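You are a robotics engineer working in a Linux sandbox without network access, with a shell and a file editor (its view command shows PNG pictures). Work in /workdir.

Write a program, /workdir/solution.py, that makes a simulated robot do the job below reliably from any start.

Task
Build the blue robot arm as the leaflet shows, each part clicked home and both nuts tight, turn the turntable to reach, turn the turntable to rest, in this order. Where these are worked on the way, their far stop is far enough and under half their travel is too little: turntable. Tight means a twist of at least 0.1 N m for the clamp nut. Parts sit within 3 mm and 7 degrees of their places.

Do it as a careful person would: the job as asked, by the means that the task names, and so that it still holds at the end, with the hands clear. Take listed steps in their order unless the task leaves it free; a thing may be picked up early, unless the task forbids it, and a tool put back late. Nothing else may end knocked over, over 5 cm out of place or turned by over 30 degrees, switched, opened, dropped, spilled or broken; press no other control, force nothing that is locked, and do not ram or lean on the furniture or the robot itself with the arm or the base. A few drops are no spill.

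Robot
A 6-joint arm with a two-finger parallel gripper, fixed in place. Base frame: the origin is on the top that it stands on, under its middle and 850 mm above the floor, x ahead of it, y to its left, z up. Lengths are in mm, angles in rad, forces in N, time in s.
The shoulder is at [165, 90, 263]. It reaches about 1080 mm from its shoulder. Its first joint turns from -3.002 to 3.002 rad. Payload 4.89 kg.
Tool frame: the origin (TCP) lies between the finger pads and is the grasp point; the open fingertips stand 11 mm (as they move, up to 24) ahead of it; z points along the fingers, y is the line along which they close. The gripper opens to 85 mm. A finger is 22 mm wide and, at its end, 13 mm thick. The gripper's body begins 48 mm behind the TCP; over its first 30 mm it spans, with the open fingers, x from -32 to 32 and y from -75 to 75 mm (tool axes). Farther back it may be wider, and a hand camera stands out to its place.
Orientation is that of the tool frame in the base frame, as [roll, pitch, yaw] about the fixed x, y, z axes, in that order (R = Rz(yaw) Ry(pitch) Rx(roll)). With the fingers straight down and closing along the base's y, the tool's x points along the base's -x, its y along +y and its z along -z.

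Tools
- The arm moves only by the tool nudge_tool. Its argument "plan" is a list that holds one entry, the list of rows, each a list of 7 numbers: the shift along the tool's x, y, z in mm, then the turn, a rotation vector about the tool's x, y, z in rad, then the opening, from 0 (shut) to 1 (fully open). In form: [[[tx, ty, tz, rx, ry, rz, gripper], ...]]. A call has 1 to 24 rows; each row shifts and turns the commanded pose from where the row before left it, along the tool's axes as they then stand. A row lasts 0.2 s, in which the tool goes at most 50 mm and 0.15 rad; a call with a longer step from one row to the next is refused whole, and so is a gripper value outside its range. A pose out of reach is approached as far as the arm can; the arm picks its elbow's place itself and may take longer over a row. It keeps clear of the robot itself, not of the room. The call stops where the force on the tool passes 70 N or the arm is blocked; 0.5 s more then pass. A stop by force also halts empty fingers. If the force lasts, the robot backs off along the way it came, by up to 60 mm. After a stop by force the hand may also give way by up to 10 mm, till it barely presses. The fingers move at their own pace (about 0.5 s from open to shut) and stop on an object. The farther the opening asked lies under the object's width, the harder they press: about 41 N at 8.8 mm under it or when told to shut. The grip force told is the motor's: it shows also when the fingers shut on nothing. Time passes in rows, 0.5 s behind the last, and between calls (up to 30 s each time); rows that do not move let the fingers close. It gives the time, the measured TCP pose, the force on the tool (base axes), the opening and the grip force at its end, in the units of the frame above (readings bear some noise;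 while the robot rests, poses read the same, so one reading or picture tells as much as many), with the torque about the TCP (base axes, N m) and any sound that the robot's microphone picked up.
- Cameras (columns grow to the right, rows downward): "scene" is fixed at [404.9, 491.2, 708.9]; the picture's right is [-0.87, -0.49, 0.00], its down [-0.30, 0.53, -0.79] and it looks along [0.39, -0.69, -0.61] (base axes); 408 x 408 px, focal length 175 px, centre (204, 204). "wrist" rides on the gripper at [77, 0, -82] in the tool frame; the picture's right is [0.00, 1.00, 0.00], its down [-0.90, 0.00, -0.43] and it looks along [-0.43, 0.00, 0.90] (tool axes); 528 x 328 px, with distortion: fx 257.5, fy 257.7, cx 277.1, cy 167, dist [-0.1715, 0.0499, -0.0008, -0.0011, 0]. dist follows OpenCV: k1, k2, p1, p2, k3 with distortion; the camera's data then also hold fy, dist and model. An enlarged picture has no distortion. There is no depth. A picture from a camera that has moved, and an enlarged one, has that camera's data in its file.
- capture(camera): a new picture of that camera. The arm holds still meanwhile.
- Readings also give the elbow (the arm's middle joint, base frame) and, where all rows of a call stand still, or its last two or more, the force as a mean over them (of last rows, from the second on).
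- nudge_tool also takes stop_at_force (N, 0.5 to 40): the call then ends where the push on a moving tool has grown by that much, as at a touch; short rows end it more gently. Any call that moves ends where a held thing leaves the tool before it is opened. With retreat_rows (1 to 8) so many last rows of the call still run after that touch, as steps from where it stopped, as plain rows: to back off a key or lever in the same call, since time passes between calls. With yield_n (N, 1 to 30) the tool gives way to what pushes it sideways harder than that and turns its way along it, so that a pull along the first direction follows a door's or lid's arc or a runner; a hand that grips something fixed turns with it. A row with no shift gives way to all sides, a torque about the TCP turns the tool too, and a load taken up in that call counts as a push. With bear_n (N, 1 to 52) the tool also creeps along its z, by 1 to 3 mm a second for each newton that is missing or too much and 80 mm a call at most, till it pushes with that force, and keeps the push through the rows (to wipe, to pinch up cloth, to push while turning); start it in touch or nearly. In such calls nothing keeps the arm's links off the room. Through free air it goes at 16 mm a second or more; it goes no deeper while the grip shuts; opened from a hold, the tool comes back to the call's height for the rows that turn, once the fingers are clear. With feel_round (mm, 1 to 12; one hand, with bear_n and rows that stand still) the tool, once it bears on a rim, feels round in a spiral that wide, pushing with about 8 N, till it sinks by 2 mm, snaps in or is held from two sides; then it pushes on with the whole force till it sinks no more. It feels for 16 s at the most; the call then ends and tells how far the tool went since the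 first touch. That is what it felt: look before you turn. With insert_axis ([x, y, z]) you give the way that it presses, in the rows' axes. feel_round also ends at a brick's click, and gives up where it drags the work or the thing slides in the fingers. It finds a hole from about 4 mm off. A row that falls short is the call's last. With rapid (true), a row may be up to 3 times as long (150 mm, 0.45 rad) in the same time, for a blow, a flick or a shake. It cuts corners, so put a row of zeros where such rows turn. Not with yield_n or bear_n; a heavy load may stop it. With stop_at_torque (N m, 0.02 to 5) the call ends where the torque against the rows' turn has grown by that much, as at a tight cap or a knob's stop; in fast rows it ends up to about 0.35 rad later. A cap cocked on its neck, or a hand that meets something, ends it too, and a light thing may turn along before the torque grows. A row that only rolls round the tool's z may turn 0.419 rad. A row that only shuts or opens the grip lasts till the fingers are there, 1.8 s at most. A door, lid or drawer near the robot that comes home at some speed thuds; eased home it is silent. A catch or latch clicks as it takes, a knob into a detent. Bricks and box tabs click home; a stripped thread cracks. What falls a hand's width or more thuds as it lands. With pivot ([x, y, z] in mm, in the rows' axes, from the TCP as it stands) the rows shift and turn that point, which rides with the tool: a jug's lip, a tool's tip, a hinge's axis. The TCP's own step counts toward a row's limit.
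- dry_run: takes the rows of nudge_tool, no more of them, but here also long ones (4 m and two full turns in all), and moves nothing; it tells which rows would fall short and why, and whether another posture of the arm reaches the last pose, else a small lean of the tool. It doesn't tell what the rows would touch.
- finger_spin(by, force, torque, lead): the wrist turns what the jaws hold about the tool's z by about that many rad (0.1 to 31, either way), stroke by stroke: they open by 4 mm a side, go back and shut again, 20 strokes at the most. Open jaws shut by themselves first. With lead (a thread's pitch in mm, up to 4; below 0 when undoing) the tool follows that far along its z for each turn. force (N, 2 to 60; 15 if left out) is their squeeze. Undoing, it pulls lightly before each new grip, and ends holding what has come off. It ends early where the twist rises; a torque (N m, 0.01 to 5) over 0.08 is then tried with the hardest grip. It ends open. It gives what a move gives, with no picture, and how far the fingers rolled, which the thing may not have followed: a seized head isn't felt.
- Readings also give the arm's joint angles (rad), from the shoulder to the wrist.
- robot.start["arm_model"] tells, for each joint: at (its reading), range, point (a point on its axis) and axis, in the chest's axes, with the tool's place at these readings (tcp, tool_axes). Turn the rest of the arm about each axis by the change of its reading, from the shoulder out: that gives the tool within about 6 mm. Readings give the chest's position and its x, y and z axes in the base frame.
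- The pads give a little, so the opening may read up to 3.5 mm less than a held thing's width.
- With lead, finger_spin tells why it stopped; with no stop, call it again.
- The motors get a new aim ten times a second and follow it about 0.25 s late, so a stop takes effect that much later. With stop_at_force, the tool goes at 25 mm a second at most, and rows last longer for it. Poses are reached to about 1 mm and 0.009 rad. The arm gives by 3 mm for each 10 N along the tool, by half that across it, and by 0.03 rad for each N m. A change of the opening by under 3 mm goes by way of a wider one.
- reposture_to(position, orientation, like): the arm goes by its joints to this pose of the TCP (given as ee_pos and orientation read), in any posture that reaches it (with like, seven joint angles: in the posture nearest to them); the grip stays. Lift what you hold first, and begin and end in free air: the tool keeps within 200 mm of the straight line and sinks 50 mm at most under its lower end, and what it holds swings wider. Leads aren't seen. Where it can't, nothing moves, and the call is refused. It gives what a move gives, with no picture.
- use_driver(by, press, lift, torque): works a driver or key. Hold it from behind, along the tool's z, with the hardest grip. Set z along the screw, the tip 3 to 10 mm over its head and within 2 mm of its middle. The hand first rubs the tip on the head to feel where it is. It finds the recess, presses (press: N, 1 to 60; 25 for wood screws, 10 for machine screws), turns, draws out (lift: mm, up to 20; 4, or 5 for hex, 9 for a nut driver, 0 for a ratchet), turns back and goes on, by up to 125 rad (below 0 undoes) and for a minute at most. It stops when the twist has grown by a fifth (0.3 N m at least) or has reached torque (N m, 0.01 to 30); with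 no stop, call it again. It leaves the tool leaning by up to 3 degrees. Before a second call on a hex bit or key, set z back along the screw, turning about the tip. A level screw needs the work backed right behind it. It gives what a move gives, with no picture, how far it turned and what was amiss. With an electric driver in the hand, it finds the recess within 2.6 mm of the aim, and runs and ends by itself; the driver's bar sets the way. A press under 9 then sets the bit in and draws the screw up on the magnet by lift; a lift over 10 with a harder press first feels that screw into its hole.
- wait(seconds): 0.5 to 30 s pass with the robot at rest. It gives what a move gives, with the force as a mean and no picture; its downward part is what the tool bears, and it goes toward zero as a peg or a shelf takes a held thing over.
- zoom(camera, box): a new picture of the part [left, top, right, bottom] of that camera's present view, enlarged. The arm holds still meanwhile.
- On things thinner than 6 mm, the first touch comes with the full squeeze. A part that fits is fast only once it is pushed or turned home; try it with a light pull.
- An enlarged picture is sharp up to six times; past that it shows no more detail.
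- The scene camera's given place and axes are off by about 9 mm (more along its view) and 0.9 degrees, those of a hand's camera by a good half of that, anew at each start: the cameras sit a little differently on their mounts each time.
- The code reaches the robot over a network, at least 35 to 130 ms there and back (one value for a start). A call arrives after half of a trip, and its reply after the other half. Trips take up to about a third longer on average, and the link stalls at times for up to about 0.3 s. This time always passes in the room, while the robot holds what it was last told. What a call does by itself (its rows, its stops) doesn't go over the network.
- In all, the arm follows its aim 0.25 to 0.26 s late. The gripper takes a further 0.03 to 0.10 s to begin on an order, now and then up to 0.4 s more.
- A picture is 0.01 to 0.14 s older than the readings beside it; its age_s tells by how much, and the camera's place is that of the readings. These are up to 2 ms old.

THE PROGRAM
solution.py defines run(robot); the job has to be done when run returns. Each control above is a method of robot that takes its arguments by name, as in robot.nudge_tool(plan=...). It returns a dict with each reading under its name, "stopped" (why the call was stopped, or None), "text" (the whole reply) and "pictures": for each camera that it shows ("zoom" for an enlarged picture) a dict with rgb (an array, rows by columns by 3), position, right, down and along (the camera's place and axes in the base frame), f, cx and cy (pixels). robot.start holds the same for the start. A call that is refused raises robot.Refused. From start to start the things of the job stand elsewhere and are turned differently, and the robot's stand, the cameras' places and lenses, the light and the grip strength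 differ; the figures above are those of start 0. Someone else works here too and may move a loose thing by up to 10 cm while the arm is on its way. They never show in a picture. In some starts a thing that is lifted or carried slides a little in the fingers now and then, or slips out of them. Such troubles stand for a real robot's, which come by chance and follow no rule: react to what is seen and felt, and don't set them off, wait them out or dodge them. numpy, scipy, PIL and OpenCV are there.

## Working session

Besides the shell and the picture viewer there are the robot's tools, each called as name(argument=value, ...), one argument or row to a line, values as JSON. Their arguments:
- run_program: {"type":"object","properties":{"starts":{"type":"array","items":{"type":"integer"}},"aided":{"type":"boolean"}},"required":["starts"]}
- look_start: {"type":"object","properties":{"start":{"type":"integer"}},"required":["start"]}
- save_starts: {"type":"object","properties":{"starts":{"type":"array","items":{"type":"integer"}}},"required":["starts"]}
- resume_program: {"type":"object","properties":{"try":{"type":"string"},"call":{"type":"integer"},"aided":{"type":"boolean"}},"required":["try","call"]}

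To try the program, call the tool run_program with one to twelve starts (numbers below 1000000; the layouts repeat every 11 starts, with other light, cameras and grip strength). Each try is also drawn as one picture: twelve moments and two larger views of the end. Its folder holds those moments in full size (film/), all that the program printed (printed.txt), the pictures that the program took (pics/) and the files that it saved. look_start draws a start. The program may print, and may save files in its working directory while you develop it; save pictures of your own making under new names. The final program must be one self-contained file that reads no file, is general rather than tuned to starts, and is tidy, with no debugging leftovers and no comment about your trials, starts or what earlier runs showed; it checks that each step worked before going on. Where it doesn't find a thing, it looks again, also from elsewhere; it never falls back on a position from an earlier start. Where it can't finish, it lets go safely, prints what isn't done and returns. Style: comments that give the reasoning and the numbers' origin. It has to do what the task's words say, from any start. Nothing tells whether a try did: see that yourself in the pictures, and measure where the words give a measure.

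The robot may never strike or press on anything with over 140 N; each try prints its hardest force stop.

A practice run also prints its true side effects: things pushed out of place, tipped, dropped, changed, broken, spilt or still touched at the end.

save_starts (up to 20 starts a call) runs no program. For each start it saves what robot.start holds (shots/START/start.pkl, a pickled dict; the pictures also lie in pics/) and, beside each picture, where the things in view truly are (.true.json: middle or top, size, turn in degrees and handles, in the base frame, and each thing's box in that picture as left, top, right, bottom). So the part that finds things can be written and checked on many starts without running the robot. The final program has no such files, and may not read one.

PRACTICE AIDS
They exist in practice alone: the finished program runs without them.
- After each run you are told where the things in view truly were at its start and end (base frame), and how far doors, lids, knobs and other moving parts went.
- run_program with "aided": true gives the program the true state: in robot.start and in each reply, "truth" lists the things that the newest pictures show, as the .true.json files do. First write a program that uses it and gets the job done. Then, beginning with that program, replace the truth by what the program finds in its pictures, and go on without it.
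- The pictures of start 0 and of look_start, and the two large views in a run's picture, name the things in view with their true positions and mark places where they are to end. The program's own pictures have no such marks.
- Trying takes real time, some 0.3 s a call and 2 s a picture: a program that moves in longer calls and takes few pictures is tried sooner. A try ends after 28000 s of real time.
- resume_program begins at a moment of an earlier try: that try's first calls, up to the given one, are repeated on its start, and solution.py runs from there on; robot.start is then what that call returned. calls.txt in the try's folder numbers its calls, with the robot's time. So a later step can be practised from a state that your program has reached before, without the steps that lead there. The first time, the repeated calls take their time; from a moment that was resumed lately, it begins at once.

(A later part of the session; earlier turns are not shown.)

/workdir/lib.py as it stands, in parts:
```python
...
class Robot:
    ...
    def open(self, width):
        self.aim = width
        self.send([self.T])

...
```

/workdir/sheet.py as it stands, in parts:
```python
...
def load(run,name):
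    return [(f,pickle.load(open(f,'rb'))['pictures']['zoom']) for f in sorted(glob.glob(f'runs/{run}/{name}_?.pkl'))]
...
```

View /workdir/runs/039_start111/film.png

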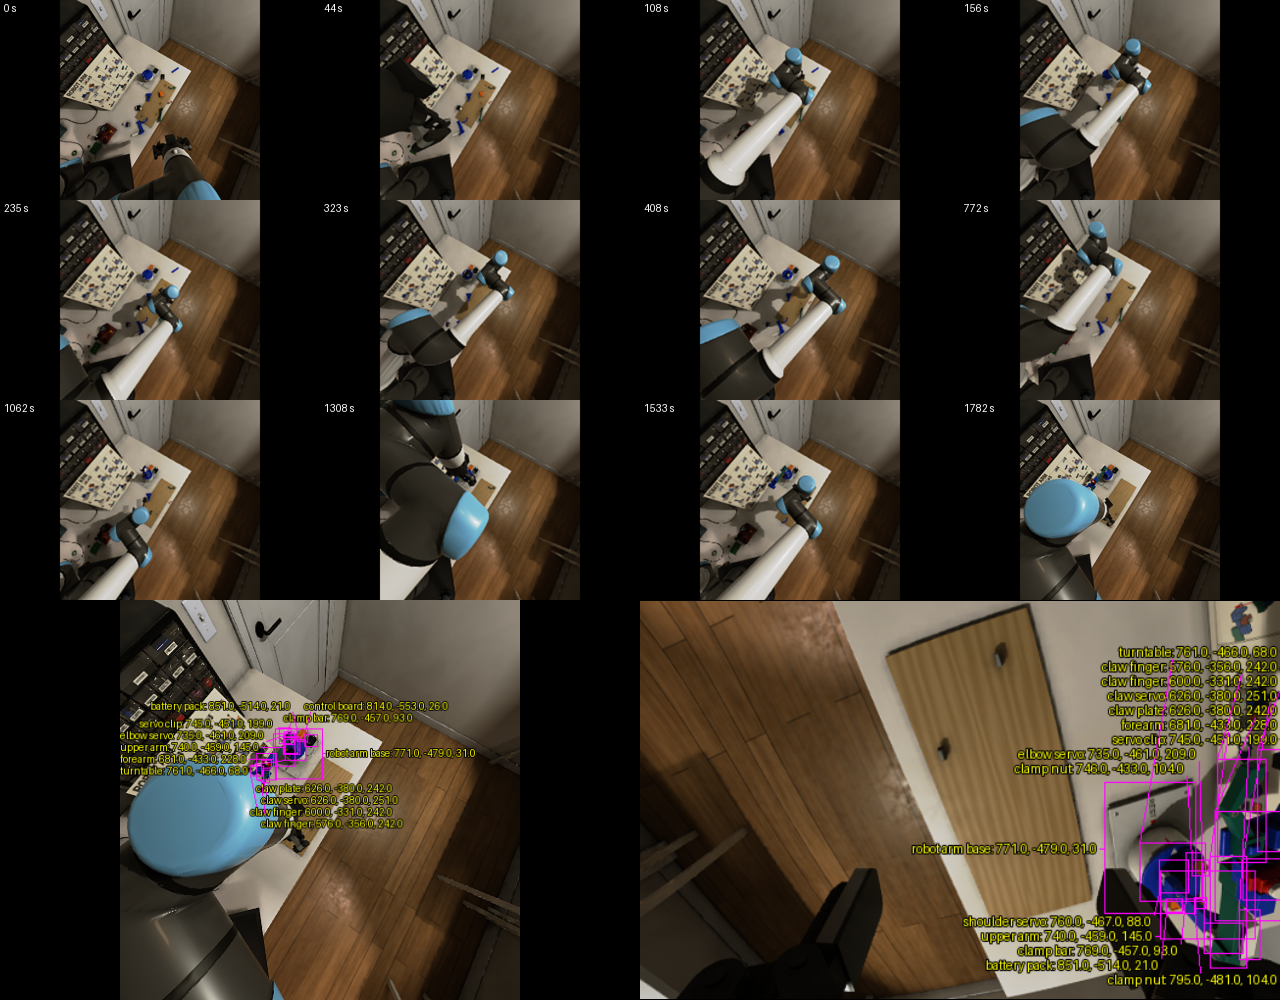

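View /workdir/runs/039_start105/film.png

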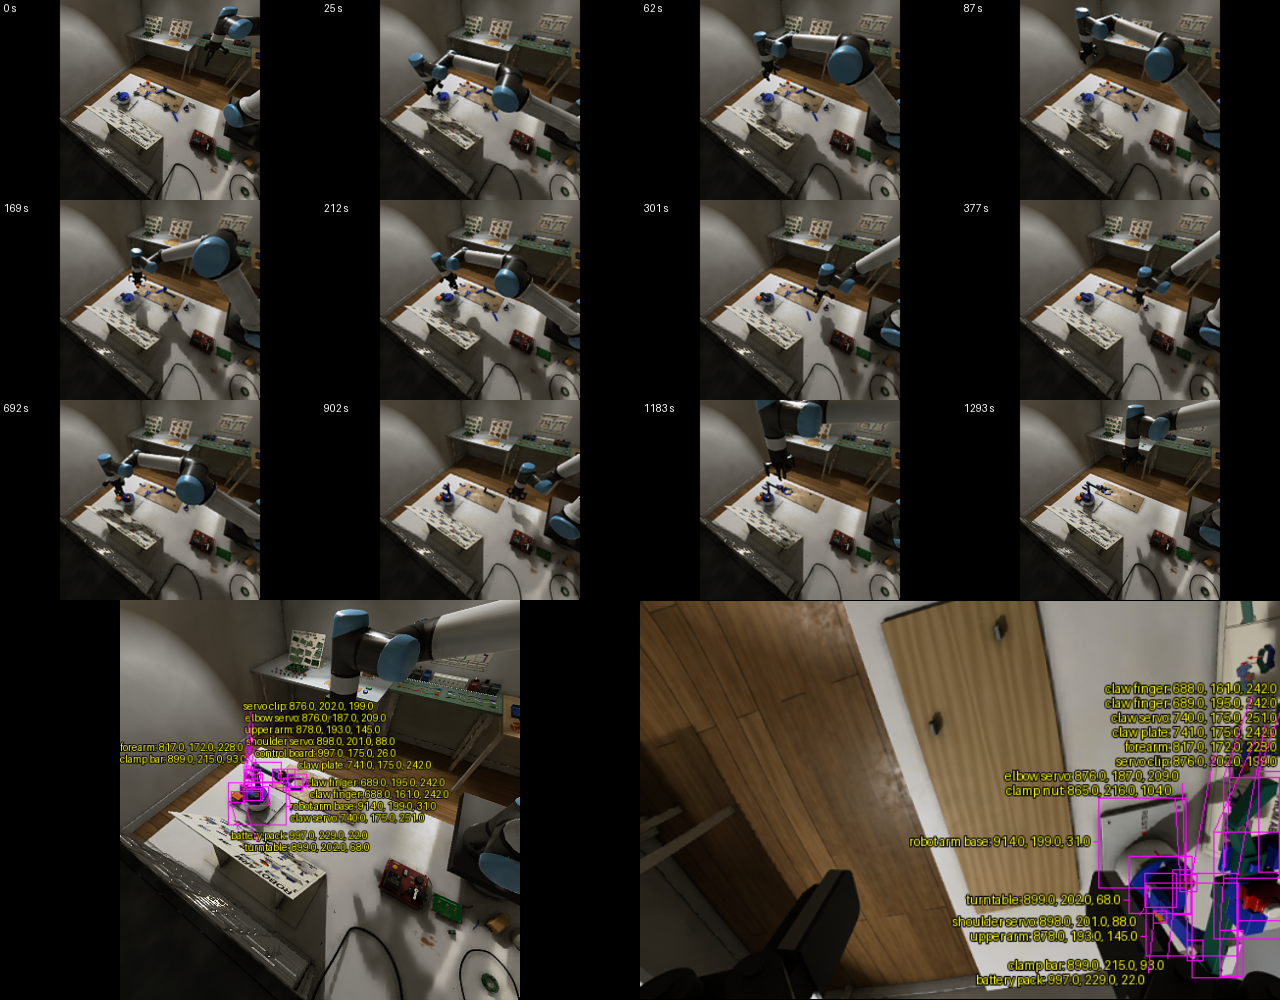

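```bash
cd /workdir && ls runs/039_start104 && head -c 1500 runs/039_start104/calls.txt && for s in $(seq 104 115); do echo "== $s"; cat runs/039_start$s/printed.txt | cut -c1-150; done
```

```text
calls.txt
film
film.png
pics
printed.txt
solution.py
1 2.4 s nudge_tool
2 4.0 s nudge_tool
3 5.0 s wait
4 5.1 s zoom
5 6.3 s wait
6 6.4 s zoom
7 9.8 s wait
8 9.8 s zoom
9 13.0 s wait
10 13.1 s zoom
11 17.3 s nudge_tool
12 18.4 s wait
13 18.4 s zoom
14 20.1 s nudge_tool
15 21.1 s wait
16 21.2 s zoom
17 22.6 s nudge_tool
18 23.6 s wait
19 23.7 s zoom
20 27.0 s nudge_tool
21 28.0 s wait
22 28.1 s zoom
23 33.5 s nudge_tool
24 34.3 s nudge_tool
25 35.4 s wait
26 35.4 s zoom
27 36.7 s nudge_tool
28 37.7 s wait
29 37.8 s zoom
30 44.2 s nudge_tool
31 45.4 s wait
32 45.4 s zoom
33 49.5 s nudge_tool
34 50.5 s wait
35 50.6 s zoom
36 52.0 s nudge_tool
37 53.1 s wait
38 53.2 s zoom
39 54.7 s nudge_tool
40 55.7 s wait
41 55.8 s zoom
42 58.1 s nudge_tool
43 59.1 s wait
44 59.2 s zoom
45 60.7 s nudge_tool
46 61.7 s wait
47 61.8 s zoom
48 64.1 s nudge_tool
49 65.2 s wait
50 65.2 s zoom
51 67.5 s nudge_tool
52 68.5 s wait
53 68.6 s zoom
54 70.1 s nudge_tool
55 71.1 s wait
56 71.2 s zoom
57 73.7 s nudge_tool
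58 74.8 s wait
59 74.8 s zoom
60 108.0 s nudge_tool
61 109.1 s wait
62 109.1 s zoom
63 110.7 s nudge_tool
64 111.7 s wait
65 111.8 s zoom
66 118.1 s nudge_tool
67 120.4 s nudge_tool
68 121.9 s nudge_tool
69 123.0 s wait
70 123.1 s zoom
71 124.0 s nudge_tool
72 124.8 s nudge_tool
73 126.3 s nudge_tool
74 127.1 s nudge_tool
75 128.1 s nudge_tool
76 129.3 s nudge_tool
77 130.9 s nudge_tool
78 131.6 s nudge_tool
79 133.5 s nudge_tool
80 134.2 s nudge_tool
81 135.3 s nudge_tool
82 136.4 s wait
83 136.4 s zoom
84 137.5 s nudge_tool
85 138.3 s nudge== 104
clamp bar: the fingers shut to 0 mm on it, not to 16
The arm is built, and was turned to REACH and to REST.
== 105
clamp bar: it no longer lies where it did
The arm is built, and was turned to REACH and to REST.
== 106
battery pack: as it is held now, the fingers would be in the way
The arm is built, and was turned to REACH and to REST.
== 107
upper arm: it slipped out of the fingers
servo clip: it slipped out of the fingers
The arm is built, and was turned to REACH and to REST.
== 108
control board: it no longer lies where it did
forearm: as it is held now, the fingers would be in the way
forearm: it slipped out of the fingers
The arm is built, and was turned to REACH and to REST.
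== 109
claw servo: it slipped out of the fingers
green claw finger: as it is held now, the fingers would be in the way
The arm is built, and was turned to REACH and to REST.
== 110
The arm is built, and was turned to REACH and to REST.
== 111
clamp bar: it no longer lies where it did
claw plate: it slipped out of the fingers
claw plate: it slipped out of the fingers
claw servo: it slipped out of the fingers
claw servo: the fingers shut to 35 mm on it, not to 32
The arm is built, and was turned to REACH and to REST.
== 112
The arm is built, and was turned to REACH and to REST.
== 113
The arm is built, and was turned to REACH and to REST.
== 114
battery pack: it slipped out of the fingers
elbow servo: it slipped out of the fingers
servo clip: it slipped out of the fingers
forearm: it slipped out of the fingers
green claw finger: it slipped out of the fingers
The arm is built, and was turned to REACH and to REST.
== 115
clamp bar: the fingers shut to 0 mm on it, not to 16
left clamp nut: it has slid too far in the fingers to be spun
The arm is built, and was turned to REACH and to REST.
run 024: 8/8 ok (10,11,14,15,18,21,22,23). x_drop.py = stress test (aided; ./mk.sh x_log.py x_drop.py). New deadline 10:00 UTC
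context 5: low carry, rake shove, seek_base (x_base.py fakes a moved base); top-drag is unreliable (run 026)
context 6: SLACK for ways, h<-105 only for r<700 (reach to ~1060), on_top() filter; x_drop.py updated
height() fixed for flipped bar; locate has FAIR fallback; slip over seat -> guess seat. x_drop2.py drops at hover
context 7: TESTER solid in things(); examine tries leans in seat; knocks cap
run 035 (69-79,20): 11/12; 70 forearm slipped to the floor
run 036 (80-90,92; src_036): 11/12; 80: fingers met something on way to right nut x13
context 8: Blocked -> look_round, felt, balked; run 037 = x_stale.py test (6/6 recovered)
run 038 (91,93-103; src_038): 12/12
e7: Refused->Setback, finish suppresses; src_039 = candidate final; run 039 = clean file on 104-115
```

```bash
cd /workdir && cat > chk39.py <<'EOF'
import numpy as np
N=['base','bar','board','battery','shoulder','nutA','nutB','upper','elbow','clip','forearm','plate','servo','fingB','fingG','table']
D={
104:[(885,205,31,0),(868,221,93,180),(968,184,26,0),(966,238,22,0),(869,207,88,0),(835,221,104,0),(903,221,104,0),(848,198,145,1),(846,193,209,0),(846,207,199,0),(788,175,228,0),(711,175,242,0),(711,175,251,0),(659,192,242,0),(659,158,242,0),(869,208,68,0)],
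105:[(914,199,31,-1),(899,215,93,-1),(997,175,26,-1),(997,229,22,-1),(898,201,88,-1),(865,216,104,0),(933,214,104,0),(878,193,145,-2),(876,187,209,-2),(876,202,199,-2),(817,172,228,-2),(741,175,242,-3),(740,175,251,-2),(689,195,242,-3),(688,161,242,-2),(899,202,68,0)],
106:[(866,200,31,-3),(852,217,93,177),(948,173,26,-3),(950,227,21,-4),(850,203,88,-3),(817,219,104,0),(885,215,104,0),(830,196,145,-4),(828,190,209,-4),(829,205,199,176),(769,177,228,-4),(692,182,242,-4),(692,182,251,-4),(641,203,242,-5),(639,168,242,-4),(851,205,68,0)],
107:[(884,205,31,0),(868,221,93,-1),(967,183,26,0),(966,237,22,0),(868,207,88,0),(834,221,104,0),(902,221,104,0),(848,198,145,0),(846,193,209,0),(846,207,199,180),(788,176,228,-1),(711,178,242,-2),(711,178,251,-1),(659,196,242,-1),(659,162,242,-1),(868,208,68,0)],
108:[(884,206,31,0),(869,221,93,-1),(967,184,26,0),(966,237,22,0),(868,207,88,0),(834,222,104,0),(902,222,104,0),(849,199,145,-1),(846,193,209,0),(847,208,199,0),(788,176,228,-1),(711,178,242,-1),(711,178,251,-1),(659,195,242,-1),(659,161,242,-1),(868,209,68,0)],
109:[(884,205,31,0),(869,221,93,0),(967,183,26,0),(966,237,21,0),(868,207,88,0),(834,221,104,0),(902,221,104,0),(848,198,145,0),(846,193,209,0),(846,207,199,-1),(788,175,228,0),(711,176,242,-1),(711,176,251,-1),(659,194,242,0),(659,160,242,-1),(868,208,68,0)],
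110:[(884,205,31,0),(868,221,93,0),(967,183,26,0),(966,237,21,0),(868,207,88,0),(834,221,104,0),(902,221,104,0),(848,198,145,-1),(846,193,209,0),(846,207,199,179),(788,176,228,-1),(711,178,242,-1),(711,178,251,-2),(659,196,242,0),(658,162,242,-2),(868,208,68,0)],
111:[(771,-479,31,-45),(769,-457,93,-45),(814,-553,26,-45),(851,-514,21,-45),(760,-467,88,-45),(746,-433,104,0),(795,-481,104,0),(740,-459,145,-45),(735,-461,209,-45),(745,-451,199,-45),(681,-433,228,-44),(626,-380,242,-44),(626,-380,251,-44),(600,-331,242,-45),(576,-356,242,-44),(761,-466,68,0)],
112:[(884,206,31,0),(867,222,93,0),(967,184,26,0),(966,238,22,0),(868,207,88,0),(834,221,104,0),(902,222,104,0),(848,199,145,0),(846,193,209,0),(846,208,199,0),(788,176,228,-1),(711,177,242,-1),(711,177,251,-1),(659,195,242,-1),(659,160,242,-1),(868,209,68,0)],
113:[(771,-479,31,-45),(770,-457,93,-45),(814,-553,26,-45),(852,-514,22,-44),(761,-467,88,-45),(747,-433,104,0),(795,-481,104,0),(740,-459,145,-45),(735,-461,209,-45),(745,-451,199,134),(681,-433,228,-45),(627,-378,242,-45),(627,-378,251,-45),(602,-330,242,-45),(578,-354,242,-45),(762,-466,68,0)],
114:[(884,206,31,0),(868,222,93,180),(967,184,26,1),(966,238,22,0),(868,207,88,0),(834,221,104,0),(902,222,104,0),(848,199,145,-1),(846,193,209,0),(846,208,199,-1),(788,176,228,0),(711,176,242,-1),(711,176,251,1),(659,193,242,0),(659,159,242,0),(868,209,68,0)],
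115:[(885,206,31,0),(869,222,93,180),(968,184,26,0),(967,238,21,0),(869,207,88,0),(835,222,104,0),(903,222,104,0),(848,199,145,0),(846,193,209,0),(846,208,199,0),(788,176,228,-1),(711,177,242,-1),(711,177,251,0),(659,195,242,0),(659,161,242,-1),(869,209,68,0)],
}
P=dict(bar='table',board='base',battery='base',shoulder='table',nutA='table',nutB='table',upper='shoulder',elbow='upper',clip='upper',forearm='elbow',plate='forearm',servo='plate',fingB='plate',fingG='plate')
def rel(s,a,b):
    d=dict(zip(N,D[s])); ya=d['base'][3] if b=='table' else d[b][3]
    t=np.radians(ya); v=np.array(d[a][:3])-d[b][:3]
    return np.array([np.cos(t)*v[0]+np.sin(t)*v[1],-np.sin(t)*v[0]+np.cos(t)*v[1],v[2]]), (d[a][3]-ya+90)%180-90
for title,par in (('against its mate',P),('against the turntable/base',{k:('base' if v=='base' else 'table') for k,v in P.items()})):
    print(title)
    for a,b in par.items():
        r=[rel(s,a,b) for s in D]; p=np.array([x[0] for x in r]); y=np.array([x[1] for x in r])
        m=np.median(p,0)
        print(f'  {a:9s} median {np.round(m,1)}  y range {p[:,1].min():.1f}..{p[:,1].max():.1f}  worst off median {np.linalg.norm(p-m,axis=1).max():.1f} mm', '' if a.startswith('nut') else f'worst turn {abs(y).max()} deg')
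EOF
python3 chk39.py; grep -n "seat\|SEAT" src/d_kit.py | head -40
```

```text
against its mate
  bar       median [ 0. 13. 25.]  y range 12.0..13.0  worst off median 1.4 mm worst turn 1 deg
  board     median [ 83. -22.  -5.]  y range -22.7..-21.0  worst off median 1.0 mm worst turn 1 deg
  battery   median [82. 32. -9.]  y range 31.0..33.0  worst off median 1.4 mm worst turn 1 deg
  shoulder  median [ 0.  -1.4 20. ]  y range -2.0..-1.0  worst off median 1.1 mm worst turn 0 deg
  nutA      median [-34.  13.  36.]  y range 12.0..13.4  worst off median 1.1 mm 
  nutB      median [34. 13. 36.]  y range 11.8..13.4  worst off median 1.4 mm 
  upper     median [-20.   -8.4  57. ]  y range -9.2..-8.0  worst off median 1.2 mm worst turn 1 deg
  elbow     median [-2.  -5.5 64. ]  y range -6.1..-4.9  worst off median 1.0 mm worst turn 1 deg
  clip      median [-2.1  9.  54. ]  y range 8.9..9.2  worst off median 0.4 mm worst turn 1 deg
  forearm   median [-58. -17.  19.]  y range -18.4..-17.0  worst off median 1.4 mm worst turn 1 deg
  plate     median [-77.    0.2  14. ]  y range -0.4..1.0  worst off median 1.0 mm worst turn 1 deg
  servo     median [0. 0. 9.]  y range -0.1..0.0  worst off median 1.0 mm worst turn 2 deg
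  fingB     median [-52.3  17.1   0. ]  y range 16.1..17.4  worst off median 1.1 mm worst turn 1 deg
  fingG     median [-51.7 -17.6   0. ]  y range -17.9..-16.8  worst off median 1.2 mm worst turn 1 deg
against the turntable/base
  bar       median [ 0. 13. 25.]  y range 12.0..13.0  worst off median 1.4 mm worst turn 1 deg
  board     median [ 83. -22.  -5.]  y range -22.7..-21.0  worst off median 1.0 mm worst turn 1 deg
  battery   median [82. 32. -9.]  y range 31.0..33.0  worst off median 1.4 mm worst turn 1 deg
  shoulder  median [ 0.  -1.4 20. ]  y range -2.0..-1.0  worst off median 1.1 mm worst turn 0 deg
  nutA      median [-34.  13.  36.]  y range 12.0..13.4  worst off median 1.1 mm 
  nutB      median [34. 13. 36.]  y range 11.8..13.4  worst off median 1.4 mm 
  upper     median [-20. -10.  77.]  y range -10.6..-9.4  worst off median 1.1 mm worst turn 1 deg
  elbow     median [-22.  -15.5 141. ]  y range -16.2..-14.8  worst off median 1.1 mm worst turn 1 deg
  clip      median [-22.  -1. 131.]  y range -1.4..-0.4  worst off median 1.2 mm worst turn 1 deg
  forearm   median [-80. -33. 160.]  y range -33.9..-31.4  worst off median 2.1 mm worst turn 1 deg
  plate     median [-157.  -32.  174.]  y range -34.6..-29.8  worst off median 2.7 mm worst turn 2 deg
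  servo     median [-157.  -32.  183.]  y range -34.6..-29.8  worst off median 2.7 mm worst turn 2 deg
  fingB     median [-209.2  -14.   174. ]  y range -18.4..-10.7  worst off median 4.4 mm worst turn 2 deg
  fingG     median [-209.2  -48.   174. ]  y range -53.0..-44.7  worst off median 5.0 mm worst turn 2 deg
25:    """A servo's seat: a back wall, and side walls with a slot for its lugs."""
149:    It sits at seat in the frame of its carrier, and goes in by depth. Each of its grips is a block of it
153:    def __init__(self, name, colour, carrier, seat, depth, grips, symmetries=(), shape=None):
154:        self.name, self.colour, self.carrier, self.seat, self.depth = name, colour, carrier, pose(seat), depth
166:        self.seated = self.cleared = False
```

View /workdir/start0/pics/000_scene.png

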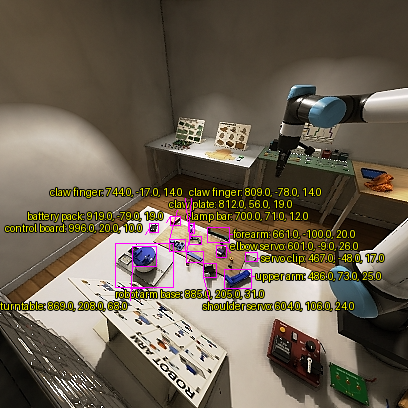

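```bash
cd /workdir && ls start0 start0/pics shots | head -40; ls shots/0 shots/0/pics; python3 -c "
import json,glob
f=glob.glob('shots/0/pics/*scene*.true.json')[0]
d=json.load(open(f))
print(type(d), len(d))
for x in (d if isinstance(d,list) else d.get('things',d))[:20]: print(x)
"; sed -n 140,260p src/d_kit.py
```

```text
shots:
0
1
10
2
3
4
5
6
7
8
9

start0:
pics

start0/pics:
000_scene.json
000_scene.png
000_wrist.json
000_wrist.png
shots/0:
pics
start.pkl

shots/0/pics:
000_scene.json
000_scene.png
000_scene.true.json
000_wrist.json
000_wrist.png
000_wrist.true.json
<class 'dict'> 2
{'name': 'robot arm base', 'centre': [885.0, 205.0, 31.0], 'size': [232.0, 132.0, 62.0], 'yaw': 0.0, 'tilt': 0, 'foot_top_z': [0.0, 62.0], 'box': [115, 243, 173, 287]}
{'name': 'clamp bar', 'centre': [700.0, 71.0, 12.0], 'size': [86.0, 16.0, 8.0], 'yaw': -3.0, 'tilt': 0, 'foot_top_z': [8.0, 16.0], 'box': [186, 251, 203, 262]}
{'name': 'control board', 'centre': [996.0, 20.0, 10.0], 'size': [56.0, 36.0, 20.0], 'yaw': -62.0, 'tilt': 0, 'foot_top_z': [0.0, 20.0], 'box': [149, 223, 158, 232]}
{'name': 'battery pack', 'centre': [919.0, -79.0, 19.0], 'size': [52.0, 30.0, 22.0], 'yaw': 81.0, 'tilt': 0, 'foot_top_z': [8.0, 30.0], 'box': [170, 216, 180, 225]}
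{'name': 'shoulder servo', 'centre': [604.0, 106.0, 24.0], 'size': [54.0, 51.0, 38.0], 'yaw': -144.0, 'tilt': 14, 'foot_top_z': [-3.0, 52.0], 'box': [203, 263, 216, 277]}
{'name': 'clamp nut', 'centre': [1074.0, -26.0, 7.0], 'size': [17.0, 17.0, 13.0], 'yaw': -64.0, 'tilt': 0, 'foot_top_z': [0.0, 13.0]}
{'name': 'clamp nut', 'centre': [541.0, 5.0, 15.0], 'size': [17.0, 17.0, 13.0], 'yaw': 59.0, 'tilt': 0, 'foot_top_z': [8.0, 21.0]}
{'name': 'upper arm', 'centre': [486.0, 73.0, 25.0], 'size': [44.0, 40.0, 109.0], 'yaw': 153.0, 'tilt': 90, 'foot_top_z': [5.0, 45.0], 'box': [224, 269, 251, 288]}
{'name': 'elbow servo', 'centre': [601.0, -9.0, 26.0], 'size': [46.0, 43.0, 35.0], 'yaw': -5.0, 'tilt': 0, 'foot_top_z': [8.0, 43.0], 'box': [216, 245, 226, 257]}
{'name': 'servo clip', 'centre': [467.0, -48.0, 17.0], 'size': [48.0, 14.0, 26.0], 'yaw': 9.0, 'tilt': 10, 'foot_top_z': [0.0, 35.0], 'box': [245, 252, 257, 261]}
{'name': 'forearm', 'centre': [661.0, -100.0, 20.0], 'size': [124.0, 14.0, 39.0], 'yaw': 179.0, 'tilt': 0, 'foot_top_z': [0.0, 39.0], 'box': [207, 227, 229, 242]}
{'name': 'claw plate', 'centre': [812.0, 56.0, 19.0], 'size': [76.0, 50.0, 22.0], 'yaw': 3.0, 'tilt': 0, 'foot_top_z': [8.0, 30.0], 'box': [169, 239, 185, 251]}
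{'name': 'claw servo', 'centre': [707.0, 113.0, 15.0], 'size': [12.0, 32.0, 30.0], 'yaw': -156.0, 'tilt': 0, 'foot_top_z': [0.0, 30.0]}
{'name': 'claw finger', 'centre': [809.0, -78.0, 14.0], 'size': [66.0, 26.0, 12.0], 'yaw': 131.0, 'tilt': 0, 'foot_top_z': [8.0, 20.0], 'box': [189, 223, 194, 233]}
{'name': 'claw finger', 'centre': [744.0, -17.0, 14.0], 'size': [66.0, 26.0, 12.0], 'yaw': -4.0, 'tilt': 0, 'foot_top_z': [8.0, 20.0], 'box': [189, 236, 201, 244]}
{'name': 'turntable', 'centre': [869.0, 208.0, 68.0], 'handles': [[903.0, 221.0, 79.0]], 'moves': 'turns', 'axis': [0.0, 0.0, 1.0], 'pivot': [869.0, 205.0, 63.0], 'now': 0.0, 'shut_open': [0.0, 120.0], 'box': [132, 246, 156, 266]}
        if tilt > 0.12:
            downs.append(down)
            tilts.append(tilt)
    return [axes(-down, np.eye(3)[np.abs(down).argmin()]).T for down in downs], tilts


class Part:
    """One of the kit's parts, with where it belongs and what is known of it now.

    It sits at seat in the frame of its carrier, and goes in by depth. Each of its grips is a block of it
    that the pads may squeeze: (x span, y span, z span, the axis that they close along[, a turn about z]).
    """

    def __init__(self, name, colour, carrier, seat, depth, grips, symmetries=(), shape=None):
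        self.name, self.colour, self.carrier, self.seat, self.depth = name, colour, carrier, pose(seat), depth
        self.grips, self.symmetries = grips, [np.eye(4), *symmetries]
        self.solid = solid = SOLIDS[shape or name]
        lines = [np.arange(low + 0.7, high, 1.5) for low, high in zip(solid.low, solid.high)]
        grid = np.stack(np.meshgrid(*lines), -1).reshape(-1, 3)
        self.weight_at = grid[solid.distance(grid) < 0].mean(0)
        self.rests, self.steadiness = resting_attitudes(solid, self.weight_at, self.symmetries)
        self.threaded = shape == "clamp nut"
        self.clicks = not name.startswith("clamp")
        self.T = None                 # where it was last seen; None while that isn't known
        self.not_at = []              # where it seemed to be from afar, and was not
        self.balked = []              # the lines along which the fingers were to close on it, and met something
        self.seated = self.cleared = False

    def grasps(self):
        return Grasps(self)

    def falls_to(self, up, rest):
        """Whether the part topples into this resting attitude if it is let go with this direction of it up."""
        arms = self.solid.corners - self.weight_at
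        for _ in range(200):
            foot = arms[(arms @ up).argmin()]
            up = unit(up + 0.03 * unit(foot - up * (foot @ up)))
        return any(angle(S[:3, :3] @ up, rest[2]) < 0.1 for S in self.symmetries)

    @property
    def middle(self):
        return apply(self.T, self.solid.centre)

    @property
    def size(self):
        """The height of a picture that holds all of it."""
        return 2 * self.solid.reach + 22


def kit():
    """The parts, in the order of the leaflet's steps."""
    def nut(name, side):
        return Part(name, "gold", "clamp bar", (side * STUD[0], 0, 7.8), 7, [(span(2), span(8.35), (3.8, 12.8), 1)],
                    [pose(turn=Z * k * np.pi / 12) for k in range(1, 24)], "clamp nut")

    def finger(colour, side):
        return Part(colour + " claw finger", colour, "claw plate", (-53.05, -12 * side, 4.4), 16,
                    [((-32, -10), span(4.6, 0.5 * side), (0, 10.1), 1, 0.44 * side),
                     ((-30, -7), span(9, -9 * side), (0, 10.1), 2),
                     ((-58, 7.9), span(4, 0.75 * side), (0, 10.1), 0), (span(7.5), span(7.9), (5.5, 11.9), 1)])

    half_turns = [about((0, 0, 3.9), np.pi * axis) for axis in (Z, X, Y)]
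    return [
        Part("battery pack", "orange", "base", (97.8, 31.9, 10.2), 9,
             [(span(24), span(14.85), (1.5, 20.2), 1), (span(25.85), span(13), (1.5, 20.2), 0),
              (span(24), span(13), (0, 21.7), 2)]),
        Part("control board", "black", "base", (97.4, -22.2, 15.8), 6,
             [(span(26), span(17.9), (6.5, 9.5), 1), ((15.5, 28.5), span(5.95), (9.5, 19.7), 1),
              ((-27, 28.9), span(4), (8, 10.5), 0)]),
        Part("shoulder servo", "black", "turntable", (0, 8.2, DECK + 0.4), 10,
             [(span(19), span(18.35), (0.7, 19.5), 1), (span(19.75), (-7, 17.6), (0.7, 19.5), 0),
              (span(19), span(17.6), (0, 20.2), 2)]),
        Part("clamp bar", "blue", "turntable", (0, STUD[1], POST_TOP + 0.4), 15,
             [(span(40), span(7.95), (0, 7.8), 1), (span(28), span(7.9), (0, 7.8), 2)], half_turns),
        nut("left clamp nut", -1),
        nut("right clamp nut", 1),
        Part("upper arm", "blue", "shoulder servo", (-10, -27.85, 21.4), 18,
             [(span(19.9, -11.5), (-1, 32), (96.5, 108), 0), (span(11.9), span(6.5), (0.5, 21.5), 0),
              (span(11.5), span(6.9), (0.5, 21.5), 1)]),
        Part("elbow servo", "purple", "upper arm", (-11.5, 13.7, 101.1), 8,
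             [(span(15.65), (-3.5, 14), (0.7, 16.3), 0), (span(15), span(14.8), (0.7, 16.3), 1),
              (span(15), span(14), (0, 17), 2)]),
        Part("servo clip", "white", "upper arm", (-11.5, 22, 96), 22,
             [(span(24.2), span(6.9), (8, 25.5), 0), (span(23), span(6.95), (22, 26), 1)], [pose(turn=np.pi * Z)]),
        Part("forearm", "green", "elbow servo", (-7.95, -24.25, 17.9), 18,
             [(span(11.4), span(6.9), (0.5, 21.4), 1), ((-89, -13), span(2.9), (1, 21.3), 1),
              (span(8, -101), span(2.9), (22, 36.8), 0), ((-89, -13), span(2.5), (0.4, 21.8), 2)]),
        Part("claw plate", "blue", "forearm", (-101, 0, 22), 18,
             [(span(11.4), span(6.9), (0.5, 21.4), 1), ((-63, -41), span(24.8), (0.5, 4), 1),
              (span(9, -26), span(15), (4.4, 12.7), 1), (span(11), span(6.5), (0, 21.9), 2),
              ((-63.7, -40), span(24), (0.5, 4), 0)]),
        Part("claw servo", "red", "claw plate", (-26.05, 0, 4.4), 9,
             [(span(5.5), span(16), (15.2, 17.6), 1), (span(5.95), span(11), (0.6, 20.7), 0)]),
        finger("green", 1),
        finger("blue", -1),
    ]
```

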